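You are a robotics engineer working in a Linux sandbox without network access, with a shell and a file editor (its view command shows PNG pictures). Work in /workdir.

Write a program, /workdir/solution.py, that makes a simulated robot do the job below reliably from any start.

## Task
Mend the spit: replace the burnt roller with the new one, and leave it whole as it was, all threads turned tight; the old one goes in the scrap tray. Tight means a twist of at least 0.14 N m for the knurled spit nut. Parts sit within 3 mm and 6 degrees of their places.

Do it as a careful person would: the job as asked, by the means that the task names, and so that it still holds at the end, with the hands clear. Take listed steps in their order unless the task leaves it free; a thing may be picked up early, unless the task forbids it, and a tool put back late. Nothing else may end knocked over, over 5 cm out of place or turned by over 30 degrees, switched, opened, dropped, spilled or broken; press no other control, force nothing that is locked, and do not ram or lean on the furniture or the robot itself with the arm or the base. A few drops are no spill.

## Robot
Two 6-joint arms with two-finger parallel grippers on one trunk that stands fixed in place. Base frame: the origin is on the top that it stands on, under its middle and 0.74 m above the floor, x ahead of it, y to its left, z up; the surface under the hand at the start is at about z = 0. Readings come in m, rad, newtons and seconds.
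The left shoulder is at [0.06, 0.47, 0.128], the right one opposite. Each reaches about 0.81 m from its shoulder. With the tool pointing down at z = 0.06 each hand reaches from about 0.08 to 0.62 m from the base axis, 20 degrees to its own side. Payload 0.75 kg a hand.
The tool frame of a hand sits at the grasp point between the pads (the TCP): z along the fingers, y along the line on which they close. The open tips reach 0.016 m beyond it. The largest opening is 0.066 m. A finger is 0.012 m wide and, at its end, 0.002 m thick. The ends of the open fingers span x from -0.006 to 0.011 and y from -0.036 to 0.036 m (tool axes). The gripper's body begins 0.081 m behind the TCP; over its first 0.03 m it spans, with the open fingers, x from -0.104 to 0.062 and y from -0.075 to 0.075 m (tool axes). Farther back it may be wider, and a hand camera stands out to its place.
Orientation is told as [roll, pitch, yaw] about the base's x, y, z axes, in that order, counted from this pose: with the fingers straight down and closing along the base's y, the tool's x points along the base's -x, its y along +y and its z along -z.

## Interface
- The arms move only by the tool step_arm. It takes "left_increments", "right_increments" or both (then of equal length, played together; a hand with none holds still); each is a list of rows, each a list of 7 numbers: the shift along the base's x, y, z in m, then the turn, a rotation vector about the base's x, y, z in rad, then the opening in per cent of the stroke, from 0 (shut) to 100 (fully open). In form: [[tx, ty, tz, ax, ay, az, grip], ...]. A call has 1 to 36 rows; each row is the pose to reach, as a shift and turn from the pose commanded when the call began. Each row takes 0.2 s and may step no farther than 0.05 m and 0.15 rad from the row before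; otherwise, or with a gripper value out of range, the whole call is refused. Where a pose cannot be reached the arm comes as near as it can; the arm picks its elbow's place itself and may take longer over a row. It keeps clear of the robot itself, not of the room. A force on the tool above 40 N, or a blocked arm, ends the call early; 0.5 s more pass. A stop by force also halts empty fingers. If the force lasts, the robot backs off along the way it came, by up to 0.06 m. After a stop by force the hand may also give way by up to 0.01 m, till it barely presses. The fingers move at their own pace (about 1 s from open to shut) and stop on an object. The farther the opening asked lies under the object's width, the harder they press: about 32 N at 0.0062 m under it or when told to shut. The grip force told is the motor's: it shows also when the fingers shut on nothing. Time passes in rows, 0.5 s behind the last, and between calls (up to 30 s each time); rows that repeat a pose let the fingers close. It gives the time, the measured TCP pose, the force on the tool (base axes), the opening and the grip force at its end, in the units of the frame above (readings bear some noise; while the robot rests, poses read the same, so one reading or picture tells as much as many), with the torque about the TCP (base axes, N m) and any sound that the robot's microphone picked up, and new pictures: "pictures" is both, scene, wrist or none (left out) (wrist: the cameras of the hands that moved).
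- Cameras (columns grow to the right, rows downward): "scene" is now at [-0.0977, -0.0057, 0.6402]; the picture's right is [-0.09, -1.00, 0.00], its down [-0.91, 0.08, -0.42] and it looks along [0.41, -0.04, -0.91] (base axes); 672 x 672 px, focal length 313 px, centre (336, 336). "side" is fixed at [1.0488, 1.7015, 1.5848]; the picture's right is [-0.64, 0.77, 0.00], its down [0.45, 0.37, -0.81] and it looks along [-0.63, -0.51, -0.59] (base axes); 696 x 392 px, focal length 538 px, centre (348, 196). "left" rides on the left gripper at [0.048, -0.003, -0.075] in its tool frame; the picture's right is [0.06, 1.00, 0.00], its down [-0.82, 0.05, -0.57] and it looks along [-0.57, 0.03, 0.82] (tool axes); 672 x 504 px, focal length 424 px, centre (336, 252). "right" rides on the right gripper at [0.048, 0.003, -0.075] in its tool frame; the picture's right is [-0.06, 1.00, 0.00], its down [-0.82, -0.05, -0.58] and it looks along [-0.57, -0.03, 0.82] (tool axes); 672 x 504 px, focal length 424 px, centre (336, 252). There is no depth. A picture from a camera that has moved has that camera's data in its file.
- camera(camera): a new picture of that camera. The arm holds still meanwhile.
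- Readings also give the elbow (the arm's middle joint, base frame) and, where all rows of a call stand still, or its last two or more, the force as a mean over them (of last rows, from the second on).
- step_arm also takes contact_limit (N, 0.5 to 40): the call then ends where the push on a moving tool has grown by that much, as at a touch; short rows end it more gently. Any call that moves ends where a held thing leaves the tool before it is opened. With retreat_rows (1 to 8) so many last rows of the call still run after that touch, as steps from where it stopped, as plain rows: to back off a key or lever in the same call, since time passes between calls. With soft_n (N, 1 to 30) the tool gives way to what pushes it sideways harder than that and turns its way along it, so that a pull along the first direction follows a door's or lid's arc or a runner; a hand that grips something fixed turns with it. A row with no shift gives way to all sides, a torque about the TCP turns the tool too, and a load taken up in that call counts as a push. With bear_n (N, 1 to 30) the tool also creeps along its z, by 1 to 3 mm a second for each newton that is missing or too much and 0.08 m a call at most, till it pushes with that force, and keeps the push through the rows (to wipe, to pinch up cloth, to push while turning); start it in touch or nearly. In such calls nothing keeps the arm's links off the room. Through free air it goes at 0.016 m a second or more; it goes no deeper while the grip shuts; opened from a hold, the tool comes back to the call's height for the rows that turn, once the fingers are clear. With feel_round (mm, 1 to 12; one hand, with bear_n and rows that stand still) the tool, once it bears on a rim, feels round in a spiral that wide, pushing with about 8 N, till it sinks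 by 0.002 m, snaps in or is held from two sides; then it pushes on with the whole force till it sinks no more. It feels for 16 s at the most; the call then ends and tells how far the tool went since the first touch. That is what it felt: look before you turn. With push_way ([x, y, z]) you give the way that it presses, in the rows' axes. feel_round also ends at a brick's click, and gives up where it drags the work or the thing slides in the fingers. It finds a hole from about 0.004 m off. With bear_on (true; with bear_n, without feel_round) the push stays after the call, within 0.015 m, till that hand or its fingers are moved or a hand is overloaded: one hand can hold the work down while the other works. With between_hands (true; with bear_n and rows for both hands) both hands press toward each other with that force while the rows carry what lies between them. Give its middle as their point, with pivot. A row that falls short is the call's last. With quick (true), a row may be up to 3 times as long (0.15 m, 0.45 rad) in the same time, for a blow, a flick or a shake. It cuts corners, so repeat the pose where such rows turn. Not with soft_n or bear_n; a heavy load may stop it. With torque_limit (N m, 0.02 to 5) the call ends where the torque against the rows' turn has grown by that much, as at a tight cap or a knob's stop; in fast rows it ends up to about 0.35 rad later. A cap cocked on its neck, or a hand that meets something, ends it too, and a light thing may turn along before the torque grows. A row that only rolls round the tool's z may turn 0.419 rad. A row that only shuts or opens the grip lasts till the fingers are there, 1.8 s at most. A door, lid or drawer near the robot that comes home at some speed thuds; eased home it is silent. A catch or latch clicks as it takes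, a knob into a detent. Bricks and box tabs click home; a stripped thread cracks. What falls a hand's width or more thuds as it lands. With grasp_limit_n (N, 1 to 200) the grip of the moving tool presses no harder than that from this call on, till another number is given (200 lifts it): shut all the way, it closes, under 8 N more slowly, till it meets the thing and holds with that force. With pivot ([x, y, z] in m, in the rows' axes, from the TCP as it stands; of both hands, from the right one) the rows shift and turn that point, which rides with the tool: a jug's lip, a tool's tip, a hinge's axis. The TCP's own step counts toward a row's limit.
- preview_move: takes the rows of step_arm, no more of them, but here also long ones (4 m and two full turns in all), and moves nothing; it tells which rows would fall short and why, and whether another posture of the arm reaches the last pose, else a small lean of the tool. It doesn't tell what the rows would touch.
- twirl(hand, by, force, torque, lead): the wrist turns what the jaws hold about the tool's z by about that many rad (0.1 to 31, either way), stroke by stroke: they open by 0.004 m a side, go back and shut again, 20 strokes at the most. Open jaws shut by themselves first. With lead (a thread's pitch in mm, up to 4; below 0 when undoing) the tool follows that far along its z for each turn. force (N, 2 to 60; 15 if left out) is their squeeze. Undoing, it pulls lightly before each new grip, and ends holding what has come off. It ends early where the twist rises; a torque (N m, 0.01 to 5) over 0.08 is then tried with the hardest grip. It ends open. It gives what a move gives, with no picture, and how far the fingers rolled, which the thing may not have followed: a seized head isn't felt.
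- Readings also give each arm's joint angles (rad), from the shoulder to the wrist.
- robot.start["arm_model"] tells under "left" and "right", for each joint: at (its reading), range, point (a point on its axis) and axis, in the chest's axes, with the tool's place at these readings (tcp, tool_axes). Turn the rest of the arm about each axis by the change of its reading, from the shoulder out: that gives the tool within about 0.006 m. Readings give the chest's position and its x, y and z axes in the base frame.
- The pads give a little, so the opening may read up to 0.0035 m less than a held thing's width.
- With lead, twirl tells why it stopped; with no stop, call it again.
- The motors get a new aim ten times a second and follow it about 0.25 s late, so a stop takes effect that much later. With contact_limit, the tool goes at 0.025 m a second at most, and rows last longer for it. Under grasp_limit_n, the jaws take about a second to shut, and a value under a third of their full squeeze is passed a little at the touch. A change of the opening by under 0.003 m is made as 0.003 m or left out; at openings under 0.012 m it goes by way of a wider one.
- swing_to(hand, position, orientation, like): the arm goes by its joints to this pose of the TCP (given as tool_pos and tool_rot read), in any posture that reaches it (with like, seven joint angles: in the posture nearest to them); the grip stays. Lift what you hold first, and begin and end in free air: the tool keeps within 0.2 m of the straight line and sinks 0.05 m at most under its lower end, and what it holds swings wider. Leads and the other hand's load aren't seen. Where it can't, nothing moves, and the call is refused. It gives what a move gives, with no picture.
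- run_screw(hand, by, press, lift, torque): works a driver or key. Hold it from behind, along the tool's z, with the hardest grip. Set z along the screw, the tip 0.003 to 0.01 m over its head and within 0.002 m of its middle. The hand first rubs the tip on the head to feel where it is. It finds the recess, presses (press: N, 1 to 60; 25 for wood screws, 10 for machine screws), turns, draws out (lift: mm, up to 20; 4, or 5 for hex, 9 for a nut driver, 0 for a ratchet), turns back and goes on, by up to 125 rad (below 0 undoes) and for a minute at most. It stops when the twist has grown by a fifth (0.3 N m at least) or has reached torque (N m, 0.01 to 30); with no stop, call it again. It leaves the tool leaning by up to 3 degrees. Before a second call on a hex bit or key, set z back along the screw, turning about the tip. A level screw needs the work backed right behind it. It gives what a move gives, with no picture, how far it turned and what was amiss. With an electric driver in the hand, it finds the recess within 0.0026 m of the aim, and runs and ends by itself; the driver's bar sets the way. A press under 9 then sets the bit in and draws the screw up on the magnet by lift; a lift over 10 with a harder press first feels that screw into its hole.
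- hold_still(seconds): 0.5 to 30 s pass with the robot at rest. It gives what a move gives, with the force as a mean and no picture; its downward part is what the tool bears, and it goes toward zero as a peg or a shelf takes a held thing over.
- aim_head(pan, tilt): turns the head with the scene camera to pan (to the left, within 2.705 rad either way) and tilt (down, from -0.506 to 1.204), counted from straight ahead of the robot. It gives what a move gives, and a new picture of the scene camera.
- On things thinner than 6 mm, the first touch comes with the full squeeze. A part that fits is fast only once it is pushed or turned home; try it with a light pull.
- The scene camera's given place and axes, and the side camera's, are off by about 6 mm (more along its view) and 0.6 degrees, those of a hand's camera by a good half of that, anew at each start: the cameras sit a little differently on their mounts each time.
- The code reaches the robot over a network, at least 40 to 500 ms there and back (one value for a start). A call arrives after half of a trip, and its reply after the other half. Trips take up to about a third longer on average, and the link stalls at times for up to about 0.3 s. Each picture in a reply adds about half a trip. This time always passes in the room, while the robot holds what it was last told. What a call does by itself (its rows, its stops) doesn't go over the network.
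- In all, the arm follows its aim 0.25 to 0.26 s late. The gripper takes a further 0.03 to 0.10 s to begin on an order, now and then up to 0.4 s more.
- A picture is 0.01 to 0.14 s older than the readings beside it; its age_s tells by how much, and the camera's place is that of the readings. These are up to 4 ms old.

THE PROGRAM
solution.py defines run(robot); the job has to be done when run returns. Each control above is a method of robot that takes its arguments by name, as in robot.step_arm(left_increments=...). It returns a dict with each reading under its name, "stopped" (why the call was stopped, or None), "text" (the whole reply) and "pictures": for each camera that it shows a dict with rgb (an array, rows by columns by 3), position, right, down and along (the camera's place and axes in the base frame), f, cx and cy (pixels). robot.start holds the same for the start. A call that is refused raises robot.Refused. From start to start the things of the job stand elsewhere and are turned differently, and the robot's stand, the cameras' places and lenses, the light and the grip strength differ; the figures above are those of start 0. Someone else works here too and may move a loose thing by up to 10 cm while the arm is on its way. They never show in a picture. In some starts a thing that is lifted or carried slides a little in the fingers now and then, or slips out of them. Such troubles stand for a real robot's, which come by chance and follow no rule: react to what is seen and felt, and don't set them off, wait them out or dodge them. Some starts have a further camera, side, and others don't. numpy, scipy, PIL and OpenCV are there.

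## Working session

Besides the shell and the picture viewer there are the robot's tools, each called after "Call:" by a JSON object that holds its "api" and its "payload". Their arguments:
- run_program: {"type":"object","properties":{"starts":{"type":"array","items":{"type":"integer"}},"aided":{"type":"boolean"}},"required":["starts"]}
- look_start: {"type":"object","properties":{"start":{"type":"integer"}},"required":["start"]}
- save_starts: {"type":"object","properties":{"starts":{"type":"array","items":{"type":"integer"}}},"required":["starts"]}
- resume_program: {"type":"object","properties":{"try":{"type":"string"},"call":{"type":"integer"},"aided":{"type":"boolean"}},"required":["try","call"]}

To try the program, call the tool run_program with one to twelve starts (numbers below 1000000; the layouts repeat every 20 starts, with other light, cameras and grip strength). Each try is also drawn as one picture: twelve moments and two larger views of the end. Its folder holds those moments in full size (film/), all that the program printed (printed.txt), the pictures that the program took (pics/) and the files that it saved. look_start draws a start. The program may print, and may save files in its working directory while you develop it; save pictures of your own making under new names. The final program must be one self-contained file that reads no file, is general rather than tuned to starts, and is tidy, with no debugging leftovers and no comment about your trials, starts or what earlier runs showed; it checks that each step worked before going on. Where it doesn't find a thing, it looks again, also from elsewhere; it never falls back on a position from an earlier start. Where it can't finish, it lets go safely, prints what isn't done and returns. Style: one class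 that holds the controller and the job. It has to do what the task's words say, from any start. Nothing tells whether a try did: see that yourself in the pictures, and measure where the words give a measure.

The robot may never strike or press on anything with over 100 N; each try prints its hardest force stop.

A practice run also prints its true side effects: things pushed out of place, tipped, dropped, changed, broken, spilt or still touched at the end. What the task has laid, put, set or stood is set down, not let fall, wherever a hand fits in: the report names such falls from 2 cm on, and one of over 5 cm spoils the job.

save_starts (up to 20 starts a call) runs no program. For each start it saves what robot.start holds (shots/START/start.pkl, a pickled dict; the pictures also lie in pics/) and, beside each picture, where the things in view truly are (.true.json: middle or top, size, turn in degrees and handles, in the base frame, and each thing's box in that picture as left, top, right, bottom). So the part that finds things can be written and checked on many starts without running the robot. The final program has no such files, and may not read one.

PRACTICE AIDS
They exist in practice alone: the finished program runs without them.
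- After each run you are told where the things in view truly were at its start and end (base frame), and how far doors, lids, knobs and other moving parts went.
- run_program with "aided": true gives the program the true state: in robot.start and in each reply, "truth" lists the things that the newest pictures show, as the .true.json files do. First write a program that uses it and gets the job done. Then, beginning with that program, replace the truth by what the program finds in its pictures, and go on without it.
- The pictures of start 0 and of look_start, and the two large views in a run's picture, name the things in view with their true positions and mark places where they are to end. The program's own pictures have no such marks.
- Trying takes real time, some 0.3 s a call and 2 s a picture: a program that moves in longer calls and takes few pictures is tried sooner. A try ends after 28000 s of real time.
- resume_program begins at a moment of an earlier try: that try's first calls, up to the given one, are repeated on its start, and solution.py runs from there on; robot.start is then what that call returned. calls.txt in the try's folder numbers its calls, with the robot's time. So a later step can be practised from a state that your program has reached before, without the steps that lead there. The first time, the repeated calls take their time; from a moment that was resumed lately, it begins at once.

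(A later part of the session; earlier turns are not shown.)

View /workdir/v/m0.png

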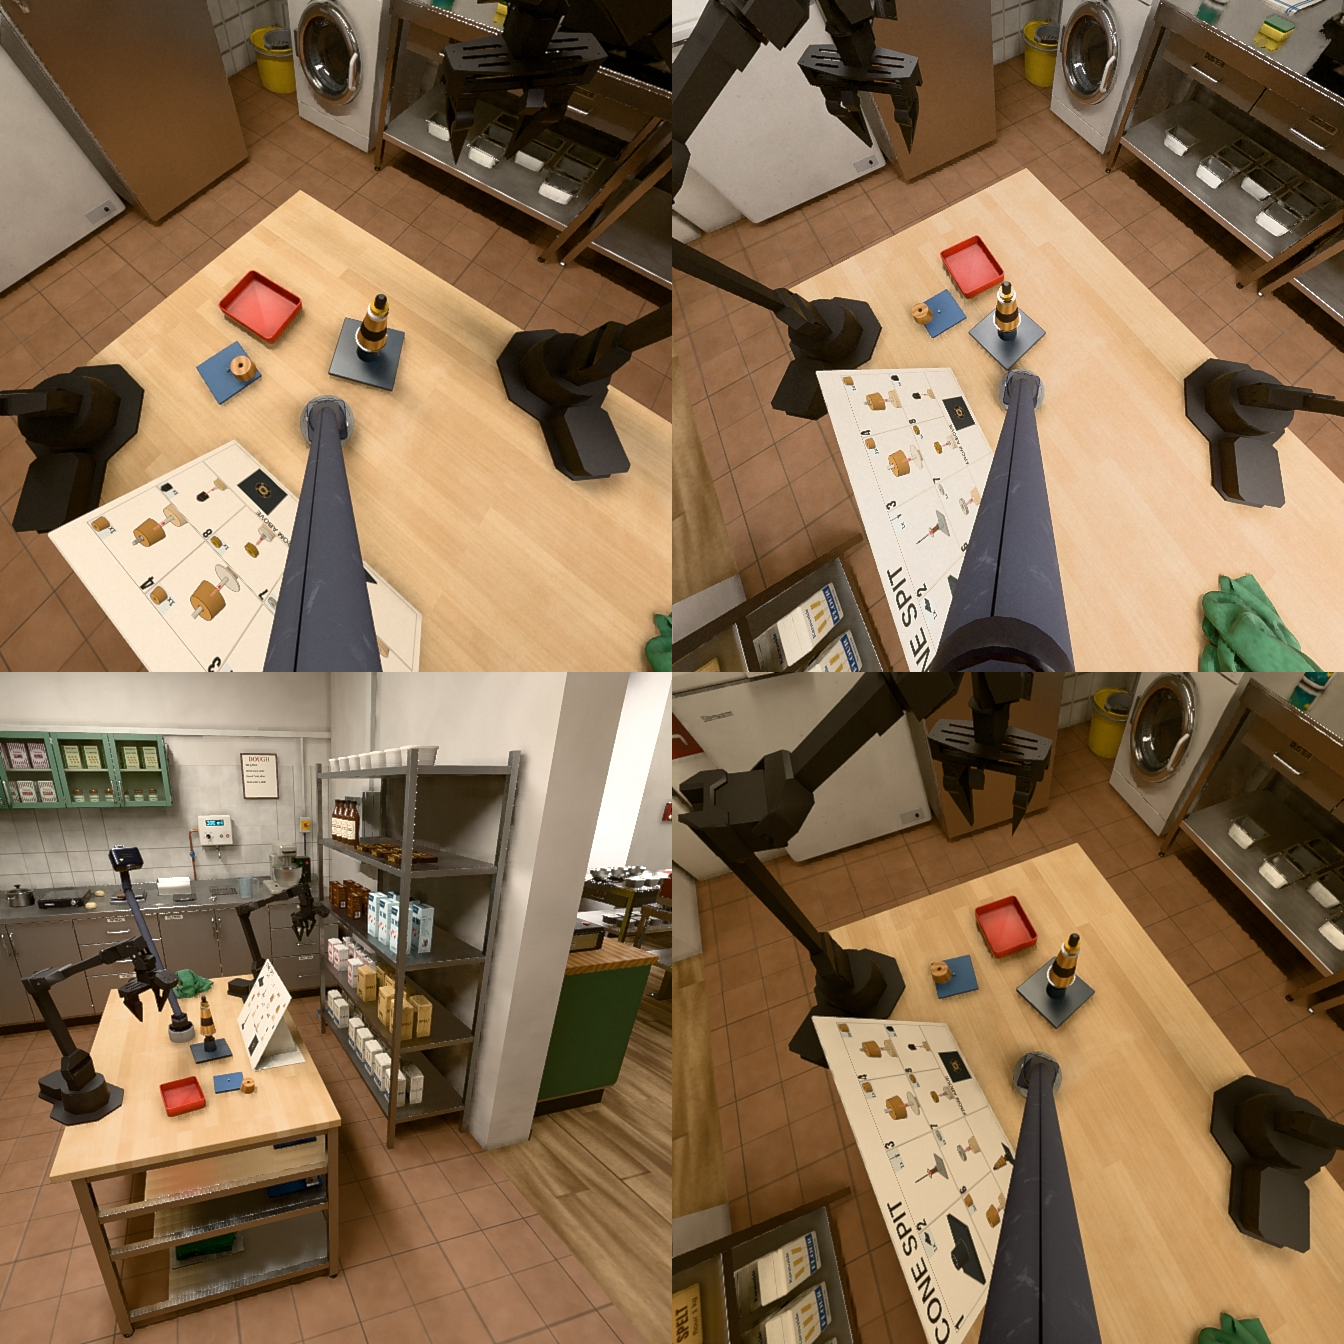

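```bash
cd /workdir; python3 -c "
import json,pickle,glob
for s in range(20):
    T={}
    for f in glob.glob(f'shots/{s}/pics/*.true.json'):
        for x in json.load(open(f))['things']: T[x['name']]=x
    d=pickle.load(open(f'shots/{s}/start.pkl','rb'))
    print('---',s, d['left_tool_pos'], d['right_tool_pos'], d.get('head pan, tilt'), list(d['pictures']), d['pictures']['scene']['position'],d['pictures']['scene']['f'])
    for x in T.values():
        if x['name'] not in ('spit spindle','large roller','small roller','end disc','knurled spit nut','spit end cap','scrap tray'):
            print('  ',{k:v for k,v in x.items() if k!='box'} if 'size' not in x else (x['name'], x.get('centre',x.get('top')), x['size'], x['yaw'], x.get('tilt'), x.get('foot_top_z')))
"
```

```text
--- 0 [0.3004, 0.4698, 0.326] [0.2677, -0.2316, 0.3708] [-0.091, 1.141] ['scene', 'right', 'left', 'side'] [-0.0977 -0.0057  0.6402] 313.3
   ('spit stand', [0.141, -0.096, 0.03], [0.136, 0.136, 0.06], 69.0, 0, [0.0, 0.06])
   ('new roller', [0.124, 0.163, 0.026], [0.046, 0.046, 0.032], 50.0, 0, [0.01, 0.042])
   ('burnt roller', [0.141, -0.096, 0.141], [0.046, 0.046, 0.032], 69.0, 0, [0.125, 0.157])
   ('cone spit scrap', [0.27, 0.128, 0.004], [0.144, 0.114], 51.0, None, None)
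--- 1 [0.3084, 0.2837, 0.3436] [0.3003, -0.47, 0.3263] [0.169, 1.201] ['scene', 'right', 'left', 'side'] [-0.1028  0.0097  0.6367] 280.1
   ('spit stand', [0.14, 0.057, 0.03], [0.136, 0.136, 0.06], 55.0, 0, [0.0, 0.06])
   ('new roller', [0.149, 0.272, 0.026], [0.046, 0.046, 0.032], -9.0, 0, [0.01, 0.042])
   ('burnt roller', [0.14, 0.057, 0.141], [0.046, 0.046, 0.032], 55.0, 0, [0.125, 0.157])
   ('cone spit scrap', [0.308, 0.181, 0.004], [0.144, 0.114], 41.0, None, None)
   ('roller board', [0.166, 0.235, 0.01], [0.1, 0.1, 0.019], 45.0, 0, [0.0, 0.019])
--- 2 [0.3004, 0.4699, 0.3403] [0.3165, -0.3752, 0.3434] None ['scene', 'right', 'left', 'side'] [ 1.3404 -1.1798  0.9222] 470.5
   ('spit stand', [0.187, -0.041, 0.03], [0.136, 0.136, 0.06], -37.0, 0, [0.0, 0.06])
   ('new roller', [0.466, -0.172, 0.022], [0.046, 0.046, 0.032], -79.0, 18, [-0.003, 0.047])
   ('burnt roller', [0.187, -0.041, 0.141], [0.046, 0.046, 0.032], -37.0, 0, [0.125, 0.157])
   ('cone spit scrap', [0.312, -0.313, 0.004], [0.144, 0.114], -35.0, None, None)
   ('roller board', [0.382, -0.17, 0.01], [0.1, 0.1, 0.019], -45.0, 0, [0.0, 0.019])
   ('cone spit leaflet', [0.322, 0.143, 0.133], [0.42, 0.193, 0.265], -43.0, 0, [0.0, 0.265])
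--- 3 [0.2949, 0.1972, 0.3429] [0.3004, -0.4702, 0.3267] [0.36, 1.201] ['scene', 'right', 'left', 'side'] [-0.1031  0.0214  0.6297] 292.8
   ('spit stand', [0.211, 0.019, 0.03], [0.136, 0.136, 0.06], 63.0, 0, [0.0, 0.06])
   ('new roller', [0.158, 0.295, 0.026], [0.046, 0.046, 0.032], 161.0, 0, [0.01, 0.042])
   ('burnt roller', [0.211, 0.019, 0.141], [0.046, 0.046, 0.032], 63.0, 0, [0.125, 0.157])
   ('cone spit scrap', [0.34, 0.194, 0.004], [0.144, 0.114], 43.0, None, None)
   ('roller board', [0.167, 0.266, 0.01], [0.1, 0.1, 0.019], 35.0, 0, [0.0, 0.019])
--- 4 [0.2969, 0.1935, 0.343] [0.2744, -0.0959, 0.3412] [0.096, 1.201] ['scene', 'right', 'left', 'side'] [-0.1022  0.0056  0.6367] 300.5
   ('spit stand', [0.202, -0.003, 0.03], [0.136, 0.136, 0.06], 0.0, 0, [0.0, 0.06])
   ('new roller', [0.224, 0.246, 0.026], [0.046, 0.046, 0.032], 26.0, 0, [0.01, 0.042])
   ('burnt roller', [0.202, -0.003, 0.141], [0.046, 0.046, 0.032], 0.0, 0, [0.125, 0.157])
   ('cone spit scrap', [0.318, 0.177, 0.004], [0.144, 0.114], 45.0, None, None)
   ('roller board', [0.176, 0.24, 0.01], [0.1, 0.1, 0.019], 69.0, 0, [0.0, 0.019])
--- 5 [0.2925, 0.2001, 0.3432] [0.3009, -0.4699, 0.3264] None ['scene', 'right', 'left', 'side'] [1.033  1.1315 0.5577] 373.3
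   ('spit stand', [0.195, -0.008, 0.03], [0.136, 0.136, 0.06], -3.0, 0, [0.0, 0.06])
   ('new roller', [0.15, 0.299, 0.026], [0.046, 0.046, 0.032], -46.0, 0, [0.01, 0.042])
   ('burnt roller', [0.195, -0.008, 0.141], [0.046, 0.046, 0.032], -3.0, 0, [0.125, 0.157])
   ('cone spit scrap', [0.331, 0.234, 0.004], [0.144, 0.114], 45.0, None, None)
   ('roller board', [0.176, 0.261, 0.01], [0.1, 0.1, 0.019], 44.0, 0, [0.0, 0.019])
--- 6 [0.2936, 0.4351, 0.3441] [0.3009, -0.4701, 0.3263] None ['scene', 'right', 'left', 'side'] [1.4839 0.4626 0.8319] 868.0
   ('spit stand', [0.134, 0.11, 0.03], [0.136, 0.136, 0.06], 34.0, 0, [0.0, 0.06])
   ('new roller', [0.182, 0.305, 0.026], [0.046, 0.046, 0.032], 161.0, 0, [0.01, 0.042])
   ('burnt roller', [0.134, 0.11, 0.141], [0.046, 0.046, 0.032], 34.0, 0, [0.125, 0.157])
   ('cone spit scrap', [0.352, 0.227, 0.004], [0.144, 0.114], 45.0, None, None)
   ('roller board', [0.195, 0.273, 0.01], [0.1, 0.1, 0.019], 38.0, 0, [0.0, 0.019])
--- 7 [0.2805, 0.3105, 0.3709] [0.3003, -0.47, 0.3261] [0.377, 1.061] ['scene', 'right', 'left', 'side'] [-0.0962  0.0253  0.6455] 297.4
   ('spit stand', [0.253, 0.089, 0.03], [0.136, 0.136, 0.06], 5.0, 0, [0.0, 0.06])
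   ('new roller', [0.263, 0.371, 0.024], [0.046, 0.046, 0.032], -127.0, 23, [-0.001, 0.05])
   ('burnt roller', [0.253, 0.089, 0.141], [0.046, 0.046, 0.032], 5.0, 0, [0.125, 0.157])
   ('cone spit scrap', [0.381, 0.257, 0.004], [0.144, 0.114], 28.0, None, None)
   ('roller board', [0.225, 0.327, 0.01], [0.1, 0.1, 0.019], 42.0, 0, [0.0, 0.019])
--- 8 [0.3011, 0.4703, 0.3428] [0.2862, -0.2091, 0.3435] [-0.454, 1.122] ['scene', 'right', 'left', 'side'] [-0.1024 -0.0281  0.6415] 322.6
   ('spit stand', [0.308, -0.064, 0.03], [0.136, 0.136, 0.06], -15.0, 0, [0.0, 0.06])
   ('new roller', [0.434, -0.265, 0.026], [0.046, 0.046, 0.032], -94.0, 0, [0.01, 0.042])
   ('burnt roller', [0.308, -0.064, 0.141], [0.046, 0.046, 0.032], -15.0, 0, [0.125, 0.157])
   ('cone spit scrap', [0.256, -0.294, 0.004], [0.144, 0.114], -96.0, None, None)
   {'name': 'green t-shirt', 'centre': [0.291, 0.633, 0.032], 'corners': [[0.409, 0.68, 0.008], [0.335, 0.732, 0.002], [0.191, 0.562, 0.004], [0.24, 0.532, 0.004]], 'top_z': 0.111, 'own_corners': [[0.296, 0.554, 0.001], [0.287, 0.626, 0.001], [0.389, 0.682, 0.001], [0.214, 0.578, 0.001]], 'lies_open': 0.2, 'neck': [0.313, 0.717, 0.005]}
   ('roller board', [0.389, -0.276, 0.01], [0.1, 0.1, 0.019], -90.0, 0, [0.0, 0.019])
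--- 9 [0.2548, 0.1391, 0.3424] [0.2674, -0.1118, 0.3422] None ['scene', 'right', 'left', 'side'] [1.7361 0.3198 0.733 ] 923.2
   ('spit stand', [0.188, -0.017, 0.03], [0.136, 0.136, 0.06], 35.0, 0, [0.0, 0.06])
   ('new roller', [0.124, 0.252, 0.026], [0.046, 0.046, 0.032], 167.0, 0, [0.01, 0.042])
   ('burnt roller', [0.188, -0.017, 0.141], [0.046, 0.046, 0.032], 35.0, 0, [0.125, 0.157])
   ('cone spit scrap', [0.274, 0.158, 0.004], [0.144, 0.114], 42.0, None, None)
   ('roller board', [0.13, 0.285, 0.01], [0.1, 0.1, 0.019], 67.0, 0, [0.0, 0.019])
--- 10 [0.3001, 0.4702, 0.3264] [0.2856, -0.3061, 0.3753] None ['scene', 'right', 'left', 'side'] [1.3838 0.3134 0.6441] 815.9
   ('spit stand', [0.117, -0.088, 0.03], [0.136, 0.136, 0.06], 54.0, 0, [0.0, 0.06])
   ('new roller', [0.117, 0.216, 0.023], [0.046, 0.046, 0.032], 81.0, 22, [-0.003, 0.05])
   ('burnt roller', [0.117, -0.088, 0.141], [0.046, 0.046, 0.032], 54.0, 0, [0.125, 0.157])
   ('cone spit scrap', [0.256, 0.113, 0.004], [0.144, 0.114], 46.0, None, None)
--- 11 [0.3, 0.1891, 0.3426] [0.3003, -0.4701, 0.3264] None ['scene', 'right', 'left', 'side'] [-1.1216 -0.6476  1.3829] 923.2
   ('spit stand', [0.193, -0.013, 0.03], [0.136, 0.136, 0.06], 26.0, 0, [0.0, 0.06])
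   ('new roller', [0.218, 0.324, 0.026], [0.046, 0.046, 0.032], 137.0, 0, [0.01, 0.042])
   ('burnt roller', [0.193, -0.013, 0.141], [0.046, 0.046, 0.032], 26.0, 0, [0.125, 0.157])
   ('cone spit scrap', [0.336, 0.19, 0.004], [0.144, 0.114], 55.0, None, None)
   ('roller board', [0.196, 0.294, 0.01], [0.1, 0.1, 0.019], 35.0, 0, [0.0, 0.019])
--- 12 [0.3009, 0.4697, 0.3635] [0.2928, -0.2002, 0.367] [0.138, 0.998] ['scene', 'right', 'left', 'side'] [-0.0877  0.01    0.65  ] 267.8
   ('spit stand', [0.159, -0.063, 0.03], [0.136, 0.136, 0.06], 50.0, 0, [0.0, 0.06])
   ('new roller', [0.138, 0.273, 0.026], [0.046, 0.046, 0.032], 26.0, 0, [0.01, 0.042])
   ('burnt roller', [0.159, -0.063, 0.141], [0.046, 0.046, 0.032], 50.0, 0, [0.125, 0.157])
   ('cone spit scrap', [0.319, 0.181, 0.004], [0.144, 0.114], 55.0, None, None)
   ('roller board', [0.157, 0.245, 0.01], [0.1, 0.1, 0.019], 76.0, 0, [0.0, 0.019])
--- 13 [0.2797, 0.2187, 0.343] [0.3004, -0.4699, 0.3267] None ['scene', 'right', 'left', 'side'] [-0.7332 -1.4906  0.5803] 923.2
   ('spit stand', [0.208, 0.05, 0.03], [0.136, 0.136, 0.06], 59.0, 0, [0.0, 0.06])
   ('new roller', [0.236, 0.26, 0.026], [0.046, 0.046, 0.032], 129.0, 0, [0.01, 0.042])
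   ('burnt roller', [0.208, 0.05, 0.141], [0.046, 0.046, 0.032], 59.0, 0, [0.125, 0.157])
   ('cone spit scrap', [0.386, 0.248, 0.004], [0.144, 0.114], 37.0, None, None)
   ('roller board', [0.233, 0.304, 0.01], [0.1, 0.1, 0.019], 34.0, 0, [0.0, 0.019])
--- 14 [0.3006, 0.4703, 0.3403] [0.2945, -0.3986, 0.344] None ['scene', 'right', 'left', 'side'] [1.0286 1.7425 0.6202] 467.7
   ('spit stand', [0.143, -0.1, 0.03], [0.136, 0.136, 0.06], 77.0, 0, [0.0, 0.06])
   ('new roller', [0.077, 0.22, 0.023], [0.046, 0.046, 0.032], 27.0, 18, [-0.001, 0.047])
   ('burnt roller', [0.143, -0.1, 0.141], [0.046, 0.046, 0.032], 77.0, 0, [0.125, 0.157])
--- 15 [0.2807, 0.3109, 0.3442] [0.3008, -0.4695, 0.3261] [0.623, 1.086] ['scene', 'right', 'left', 'side'] [-0.1057  0.0389  0.6438] 283.2
   ('spit stand', [0.141, 0.115, 0.03], [0.136, 0.136, 0.06], 36.0, 0, [0.0, 0.06])
   ('new roller', [0.262, 0.34, 0.026], [0.046, 0.046, 0.032], -122.0, 0, [0.01, 0.042])
   ('burnt roller', [0.141, 0.115, 0.141], [0.046, 0.046, 0.032], 36.0, 0, [0.125, 0.157])
   ('cone spit scrap', [0.388, 0.24, 0.004], [0.144, 0.114], 41.0, None, None)
   ('roller board', [0.271, 0.311, 0.01], [0.1, 0.1, 0.019], 47.0, 0, [0.0, 0.019])
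--- 16 [0.2782, 0.3128, 0.3655] [0.3004, -0.4699, 0.3264] None ['scene', 'right', 'left', 'side'] [1.2131 0.5183 0.6027] 873.9
   ('spit stand', [0.168, 0.129, 0.03], [0.136, 0.136, 0.06], 82.0, 0, [0.0, 0.06])
   ('new roller', [0.301, 0.305, 0.023], [0.046, 0.046, 0.032], 63.0, 20, [0.0, 0.046])
   ('burnt roller', [0.168, 0.129, 0.141], [0.046, 0.046, 0.032], 82.0, 0, [0.125, 0.157])
   ('cone spit scrap', [0.402, 0.255, 0.004], [0.144, 0.114], 51.0, None, None)
   ('roller board', [0.256, 0.35, 0.01], [0.1, 0.1, 0.019], 60.0, 0, [0.0, 0.019])
--- 17 [0.3005, 0.4706, 0.3405] [0.2735, -0.2255, 0.3435] [0.187, 1.087] ['scene', 'right', 'left', 'side'] [-0.0944  0.0124  0.6438] 337.4
   ('spit stand', [0.157, -0.075, 0.03], [0.136, 0.136, 0.06], 121.0, 0, [0.0, 0.06])
   ('new roller', [0.154, 0.255, 0.026], [0.046, 0.046, 0.032], 74.0, 0, [0.01, 0.042])
   ('burnt roller', [0.157, -0.075, 0.141], [0.046, 0.046, 0.032], 121.0, 0, [0.125, 0.157])
   ('cone spit scrap', [0.318, 0.177, 0.004], [0.144, 0.114], 45.0, None, None)
   ('roller board', [0.186, 0.232, 0.01], [0.1, 0.1, 0.019], 51.0, 0, [0.0, 0.019])
--- 18 [0.3004, 0.4701, 0.341] [0.3023, -0.3825, 0.3444] None ['scene', 'right', 'left', 'side'] [0.7364 1.5249 0.6397] 367.9
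   ('spit stand', [0.127, -0.126, 0.03], [0.136, 0.136, 0.06], 52.0, 0, [0.0, 0.06])
   ('new roller', [0.085, 0.115, 0.026], [0.046, 0.046, 0.032], 161.0, 0, [0.01, 0.042])
   ('burnt roller', [0.127, -0.126, 0.141], [0.046, 0.046, 0.032], 52.0, 0, [0.125, 0.157])
--- 19 [0.3036, 0.1827, 0.3433] [0.3005, -0.4699, 0.3263] [0.161, 1.073] ['scene', 'right', 'left', 'side'] [-0.0932  0.0108  0.6447] 308.6
   ('spit stand', [0.197, 0.024, 0.03], [0.136, 0.136, 0.06], 52.0, 0, [0.0, 0.06])
   ('new roller', [0.162, 0.308, 0.026], [0.046, 0.046, 0.032], -72.0, 0, [0.01, 0.042])
   ('burnt roller', [0.197, 0.024, 0.141], [0.046, 0.046, 0.032], 52.0, 0, [0.125, 0.157])
   ('cone spit scrap', [0.32, 0.191, 0.004], [0.144, 0.114], 41.0, None, None)
   ('roller board', [0.177, 0.248, 0.01], [0.1, 0.1, 0.019], 59.0, 0, [0.0, 0.019])
```

View /workdir/v/m1.png

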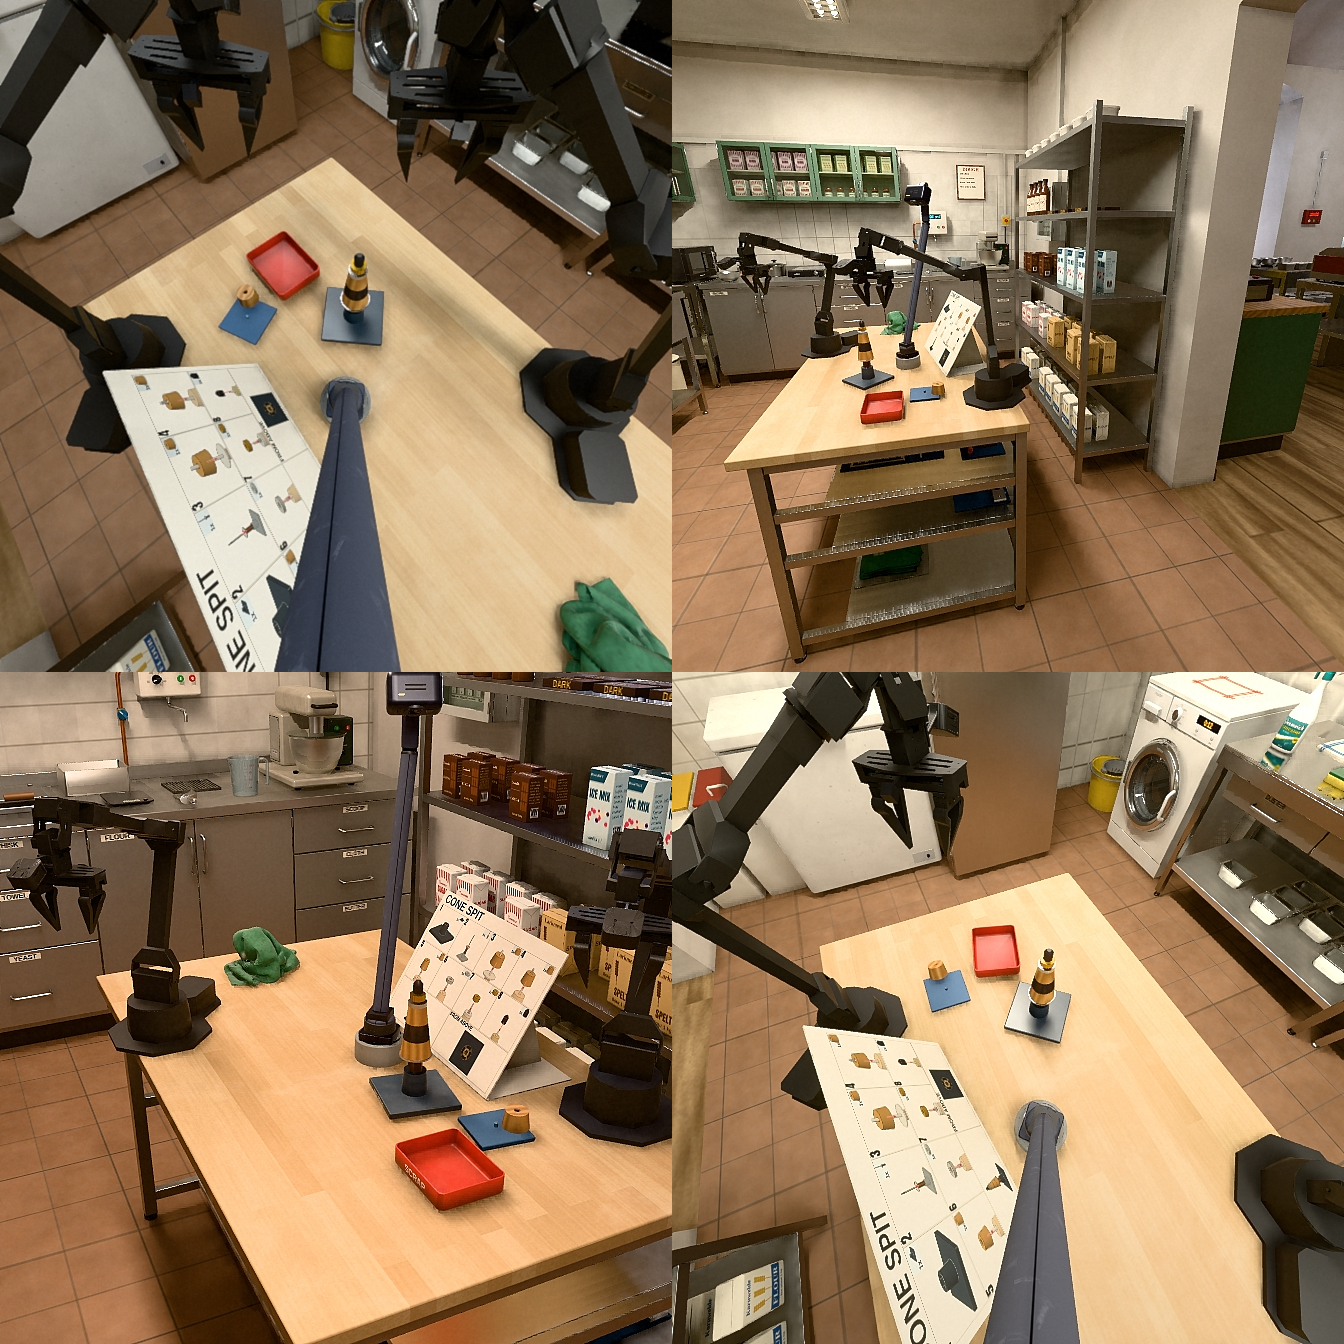

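View /workdir/v/m2.png

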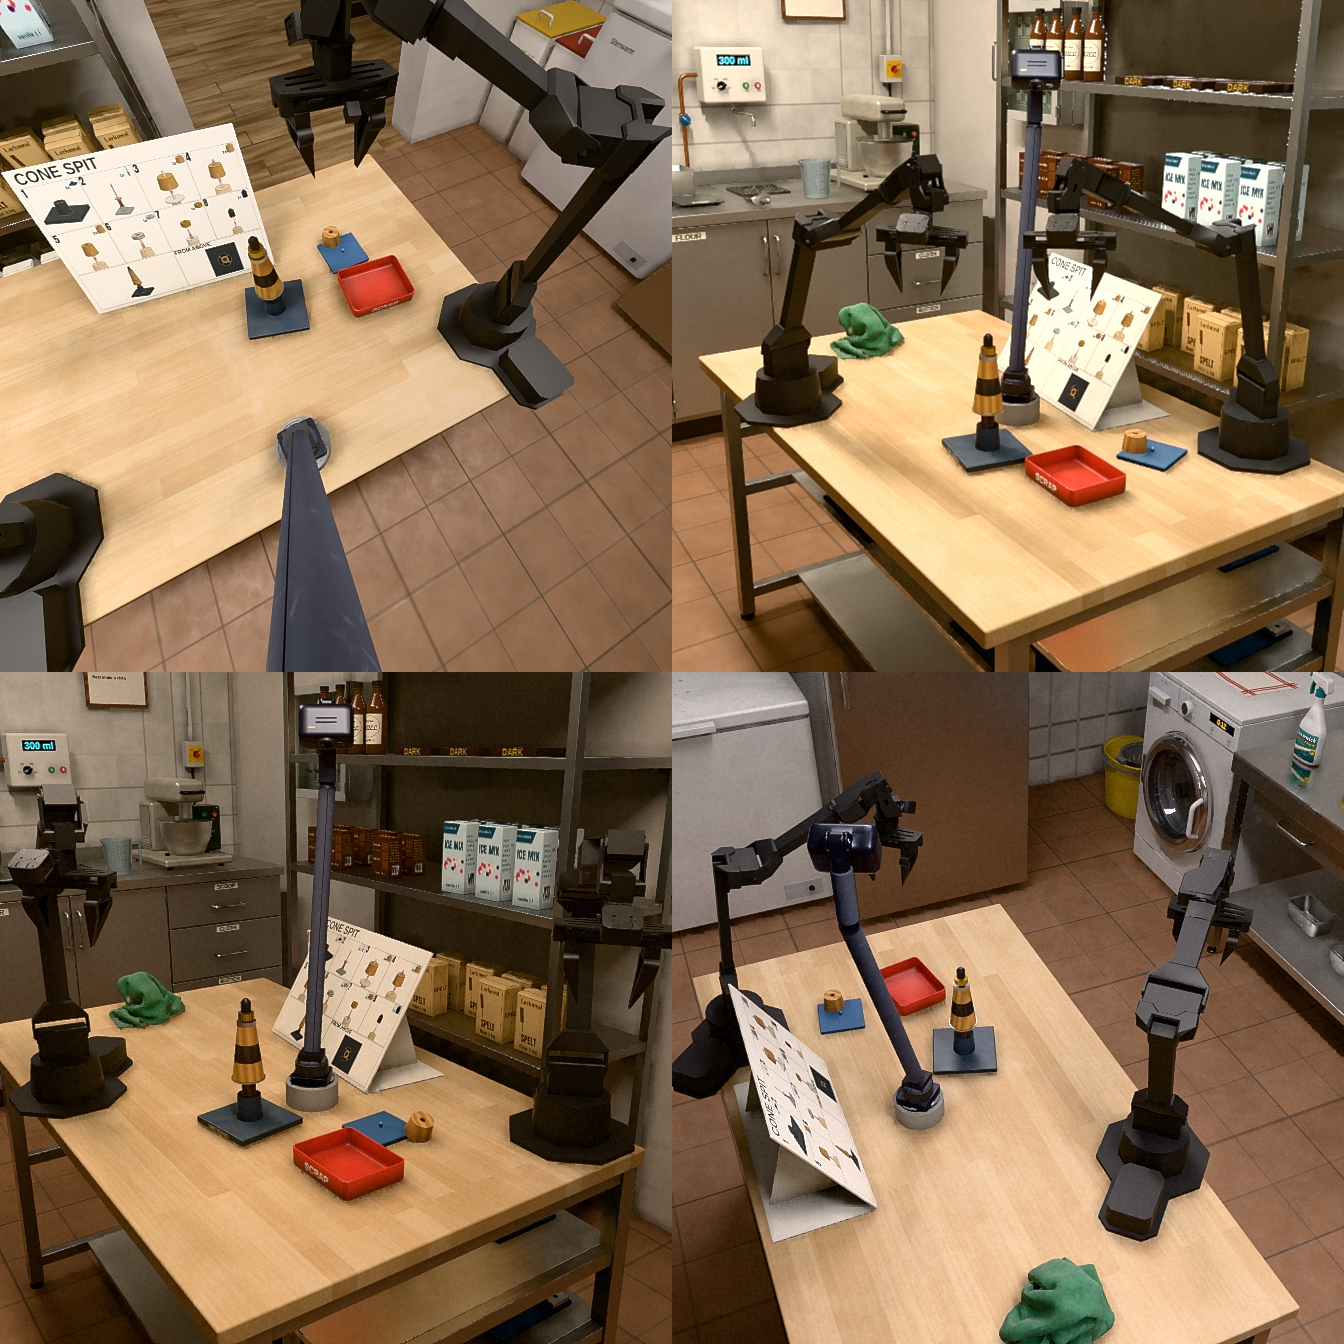

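View /workdir/v/m3.png

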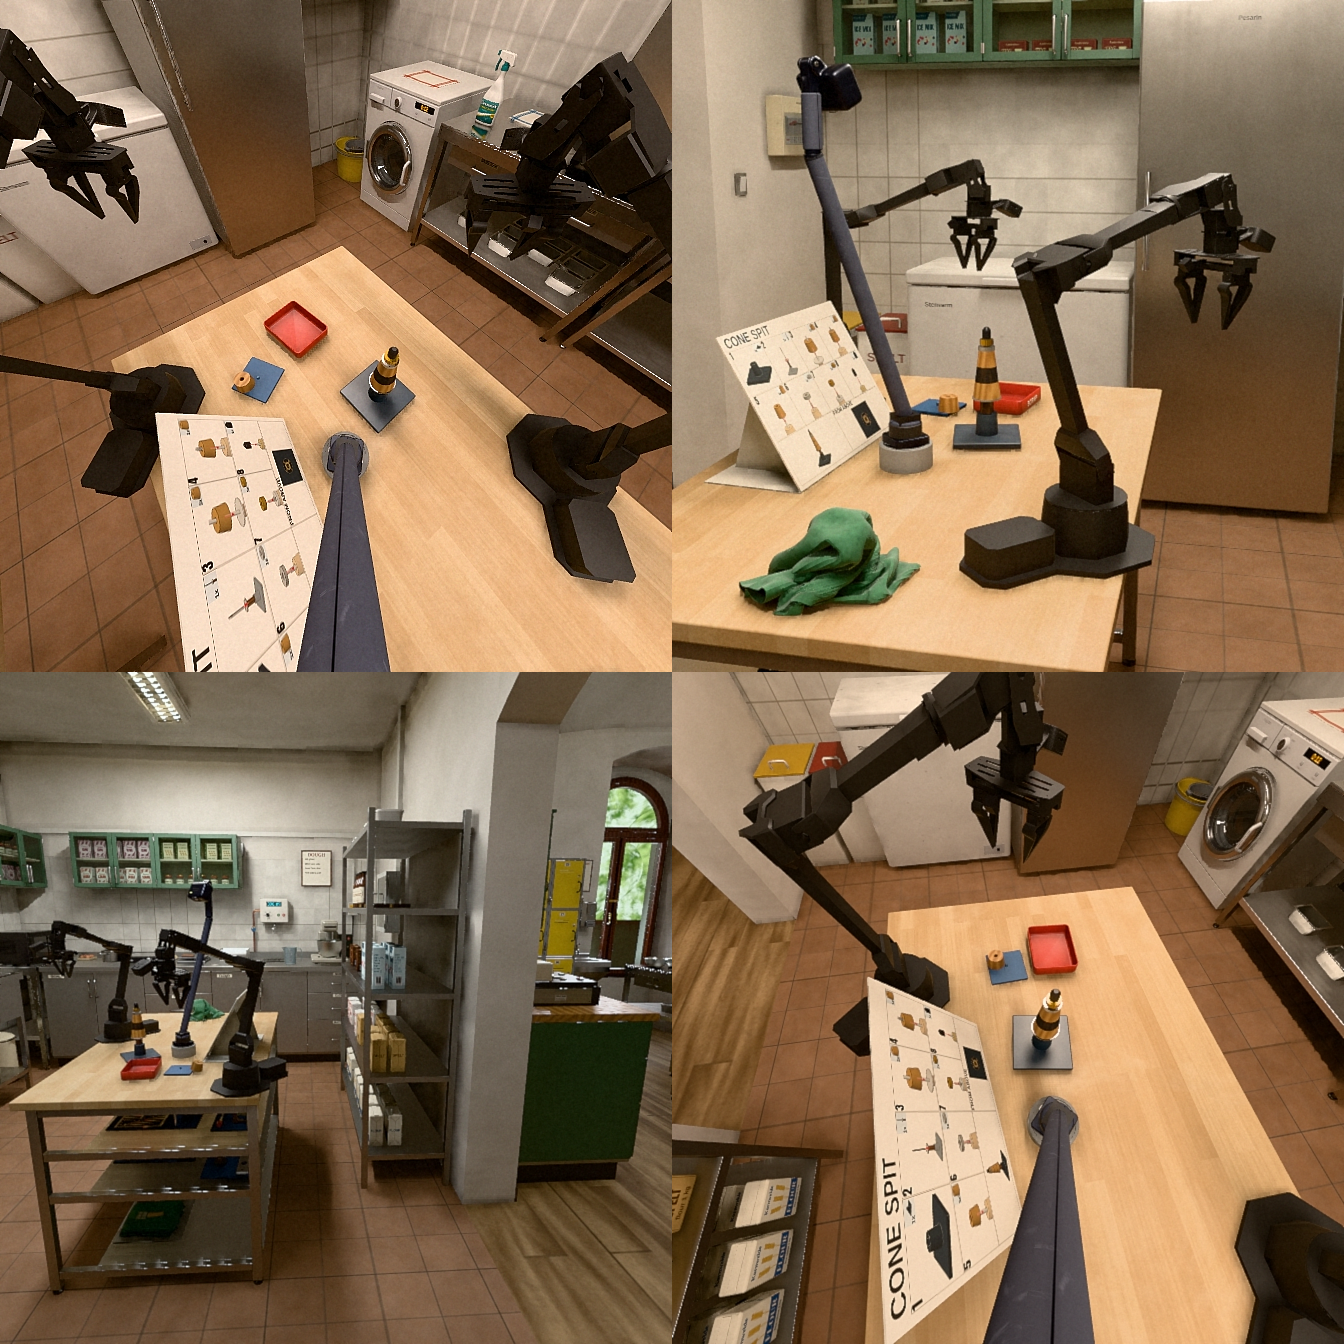

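View /workdir/v/m4.png

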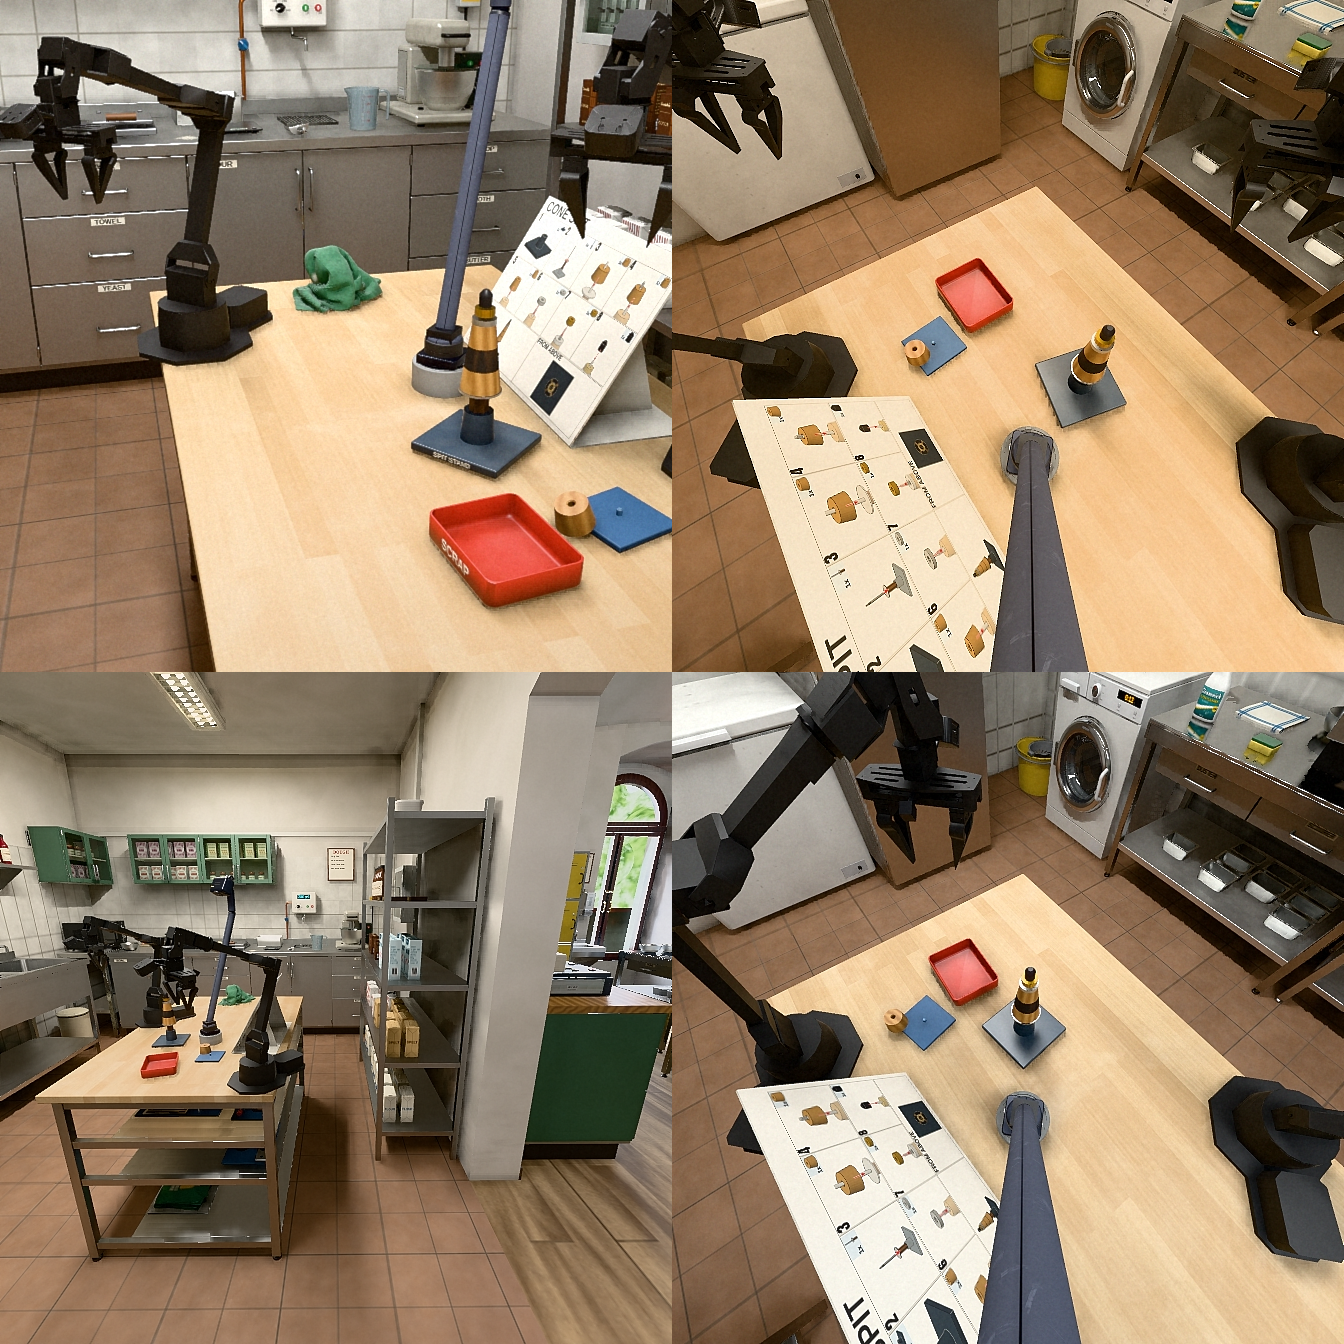

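```bash
cd /workdir; python3 -c "
from PIL import Image
W=Image.new('RGB',(1400,900))
W.paste(Image.open('shots/8/pics/000_scene.png').crop((0,115,320,345)).resize((1120,805),Image.LANCZOS),(0,0))
W.paste(Image.open('shots/16/pics/000_scene.png').crop((455,280,511,460)).resize((280,900),Image.LANCZOS),(1120,0))
W.save('v/a.png')
"; cat shots/8/pics/000_scene.true.json
```

```text
{"time_s": 0.0, "things": [{"name": "spit stand", "centre": [0.308, -0.064, 0.03], "size": [0.136, 0.136, 0.06], "yaw": -15.0, "tilt": 0, "foot_top_z": [0.0, 0.06], "box": [245, 279, 310, 340]}, {"name": "spit spindle", "centre": [0.308, -0.064, 0.121], "size": [0.06, 0.06, 0.21], "yaw": -15.0, "tilt": 0, "foot_top_z": [0.016, 0.226], "box": [255, 279, 284, 302]}, {"name": "large roller", "centre": [0.308, -0.064, 0.109], "size": [0.054, 0.054, 0.032], "yaw": -15.0, "tilt": 0, "foot_top_z": [0.093, 0.125], "box": [254, 276, 283, 299]}, {"name": "new roller", "centre": [0.434, -0.265, 0.026], "size": [0.046, 0.046, 0.032], "yaw": -94.0, "tilt": 0, "foot_top_z": [0.01, 0.042], "box": [322, 226, 340, 248]}, {"name": "small roller", "centre": [0.308, -0.064, 0.173], "size": [0.039, 0.039, 0.032], "yaw": -15.0, "tilt": 0, "foot_top_z": [0.157, 0.189], "box": [250, 257, 273, 276]}, {"name": "end disc", "centre": [0.308, -0.064, 0.193], "size": [0.032, 0.034, 0.008], "yaw": -15.0, "tilt": 0, "foot_top_z": [0.189, 0.197], "box": [248, 248, 268, 264]}, {"name": "knurled spit nut", "centre": [0.308, -0.064, 0.205], "size": [0.027, 0.028, 0.014], "yaw": -15.0, "tilt": 0, "foot_top_z": [0.198, 0.212], "box": [247, 242, 265, 258]}, {"name": "spit end cap", "centre": [0.308, -0.064, 0.225], "size": [0.018, 0.018, 0.023], "yaw": -15.0, "tilt": 0, "foot_top_z": [0.213, 0.236], "box": [248, 236, 260, 251]}, {"name":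 "burnt roller", "centre": [0.308, -0.064, 0.141], "size": [0.046, 0.046, 0.032], "yaw": -15.0, "tilt": 0, "foot_top_z": [0.125, 0.157], "box": [252, 266, 278, 288]}, {"name": "cone spit scrap", "top": [0.256, -0.294, 0.004], "size": [0.144, 0.114], "yaw": -96.0}, {"name": "scrap tray", "centre": [0.256, -0.294, 0.018], "size": [0.15, 0.12, 0.035], "yaw": -96.0, "tilt": 0, "foot_top_z": [0.0, 0.035], "box": [338, 255, 415, 318]}, {"name": "green t-shirt", "centre": [0.291, 0.633, 0.032], "corners": [[0.409, 0.68, 0.008], [0.335, 0.732, 0.002], [0.191, 0.562, 0.004], [0.24, 0.532, 0.004]], "top_z": 0.111, "own_corners": [[0.296, 0.554, 0.001], [0.287, 0.626, 0.001], [0.389, 0.682, 0.001], [0.214, 0.578, 0.001]], "lies_open": 0.2, "neck": [0.313, 0.717, 0.005]}, {"name": "roller board", "centre": [0.389, -0.276, 0.01], "size": [0.1, 0.1, 0.019], "yaw": -90.0, "tilt": 0, "foot_top_z": [0.0, 0.019], "box": [317, 232, 369, 274]}]}
```

View /workdir/v/a.png

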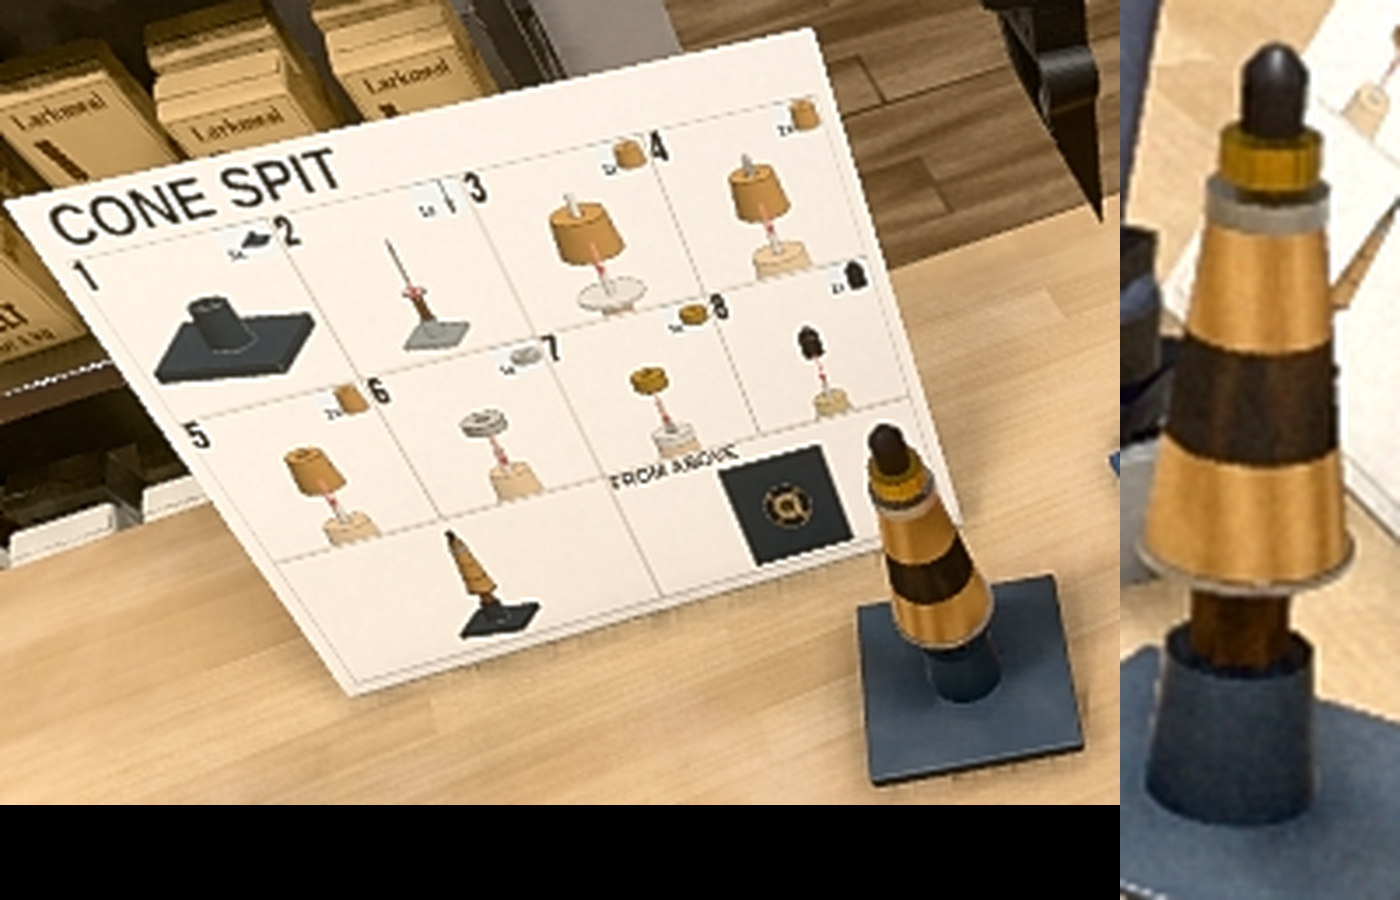

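```bash
mkdir -p /workdir/dev && cd /workdir && cat > dev/base.py <<'EOF'
import pickle, time
import numpy as np
from scipy.spatial.transform import Rotation as Rot
np.set_printoptions(precision=4, suppress=True, linewidth=200)
R0 = np.diag([-1.0, 1.0, -1.0])
def rpy2R(r): return Rot.from_euler('xyz', r).as_matrix() @ R0
def R2rpy(R): return Rot.from_matrix(R @ R0.T).as_euler('xyz')
def rv(v): return Rot.from_rotvec(v).as_matrix()
def log(R): return Rot.from_matrix(R).as_rotvec()
def down(yaw, lean=0.0): return rv([0,0,yaw]) @ rv([0,-lean,0]) @ R0
SH = {'left': np.array([0.06,0.47,0.128]), 'right': np.array([0.06,-0.47,0.128])}
class Dev:
    def __init__(s, robot):
        s.robot = robot; s.r = robot.start; s.logs = [('start', {}, robot.start)]
        s.cmd = {h: s.pose(h) for h in SH}
        s.grip = {h: 100.0 for h in SH}
        s.verbose = False
    def pose(s, h): return np.array(s.r[h+'_tool_pos']), rpy2R(s.r[h+'_tool_rot'])
    def call(s, name, **k):
        r = getattr(s.robot, name)(**k)
        s.logs.append((name, k, r))
        if 'left_tool_pos' in r or 'right_tool_pos' in r:
            s.r = {**s.r, **r}
        if s.verbose: print('##', len(s.logs)-1, name, r['text'])
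        return r
    def save(s): pickle.dump(s.logs, open('log.pkl','wb'))
    def show(s, h, tag=''):
        p,R = s.pose(h); c,C = s.cmd[h]
        print(f"[{len(s.logs)-1}] t={s.r['time_s']} {tag} {h} p={p} err_mm={(p-c)*1e3} rerr_deg={np.degrees(log(R@C.T)).round(2)} F={s.r[h+'_force']} T={s.r[h+'_ft_torque']} w={s.r[h+'_gripper_width']} gf={s.r[h+'_grasp_force']} stop={s.r['stopped']}")
    def go(s, h, p=None, R=None, grip=None, step=0.03, astep=0.12, hold=0, **k):
        c,C = s.cmd[h]
        p = c if p is None else np.array(p,float); R = C if R is None else R
        if grip is not None: s.grip[h] = grip
        d = p-c; w = log(R@C.T)
        n = int(max(1, np.ceil(np.linalg.norm(d)/step), np.ceil(np.linalg.norm(w)/astep)))
        assert n+hold <= 36
        rows = [[*(d*i/n), *(w*i/n), s.grip[h]] for i in list(range(1,n+1))+[n]*hold]
        rows = [[float(x) for x in r] for r in rows]
        r = s.call('step_arm', **{h+'_increments': rows}, **k)
        s.cmd[h] = (p,R)
        return r
    def truth(s, r=None):
        return {t['name']: t for t in (r or s.r).get('truth', [])}
EOF
cat > dev/e1.py <<'EOF'
def run(robot):
    d = Dev(robot)
    try:
        T = d.truth(); print(robot.start.get('truth'))
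        sp = np.array(T['spit stand']['centre']); sp[2]=0
        h='right'
        az = np.arctan2(*(sp-SH[h])[[1,0]])
        u = np.array([np.cos(az),np.sin(az),0])
        d.verbose=True
        d.go(h, sp-0.10*u+[0,0,0.33], down(az), pictures='both'); d.show(h)
        print(d.call('preview_move', right_increments=[[0.0,0.3,0.0,0,0,0,100]]))
        d.verbose=False
        for dz,du in [(0.30,-0.05),(0.28,0),(0.27,-0.03)]:
            d.go(h, sp+du*u+[0,0,dz], down(az), pictures='wrist'); d.show(h)
        # small steps
        for ax in (u, np.cross([0,0,1],u), np.array([0,0,1.])):
            for k in [1]*8+[-1]*12+[1]*4:
                d.go(h, d.cmd[h][0]+k*0.001*ax); d.show(h, str(k)); print('    q', d.r[h+'_joint angles'])
        d.call('hold_still', seconds=3); d.show(h)
        h='left'
        az = np.arctan2(*(sp-SH[h])[[1,0]])
        u = np.array([np.cos(az),np.sin(az),0])
        d.go(h, sp-0.12*u+[0,0,0.25], down(az, 0.6), pictures='wrist'); d.show(h)
        d.go(h, sp-0.06*u+[0,0,0.22], down(az, 0.8), pictures='wrist'); d.show(h)
        d.go(h, sp-0.07*u+[0,0,0.10], down(az, 0.8), pictures='both'); d.show(h)
    finally:
        d.save()
EOF
cat dev/base.py dev/e1.py > solution.py
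```

```text
(no output)
```

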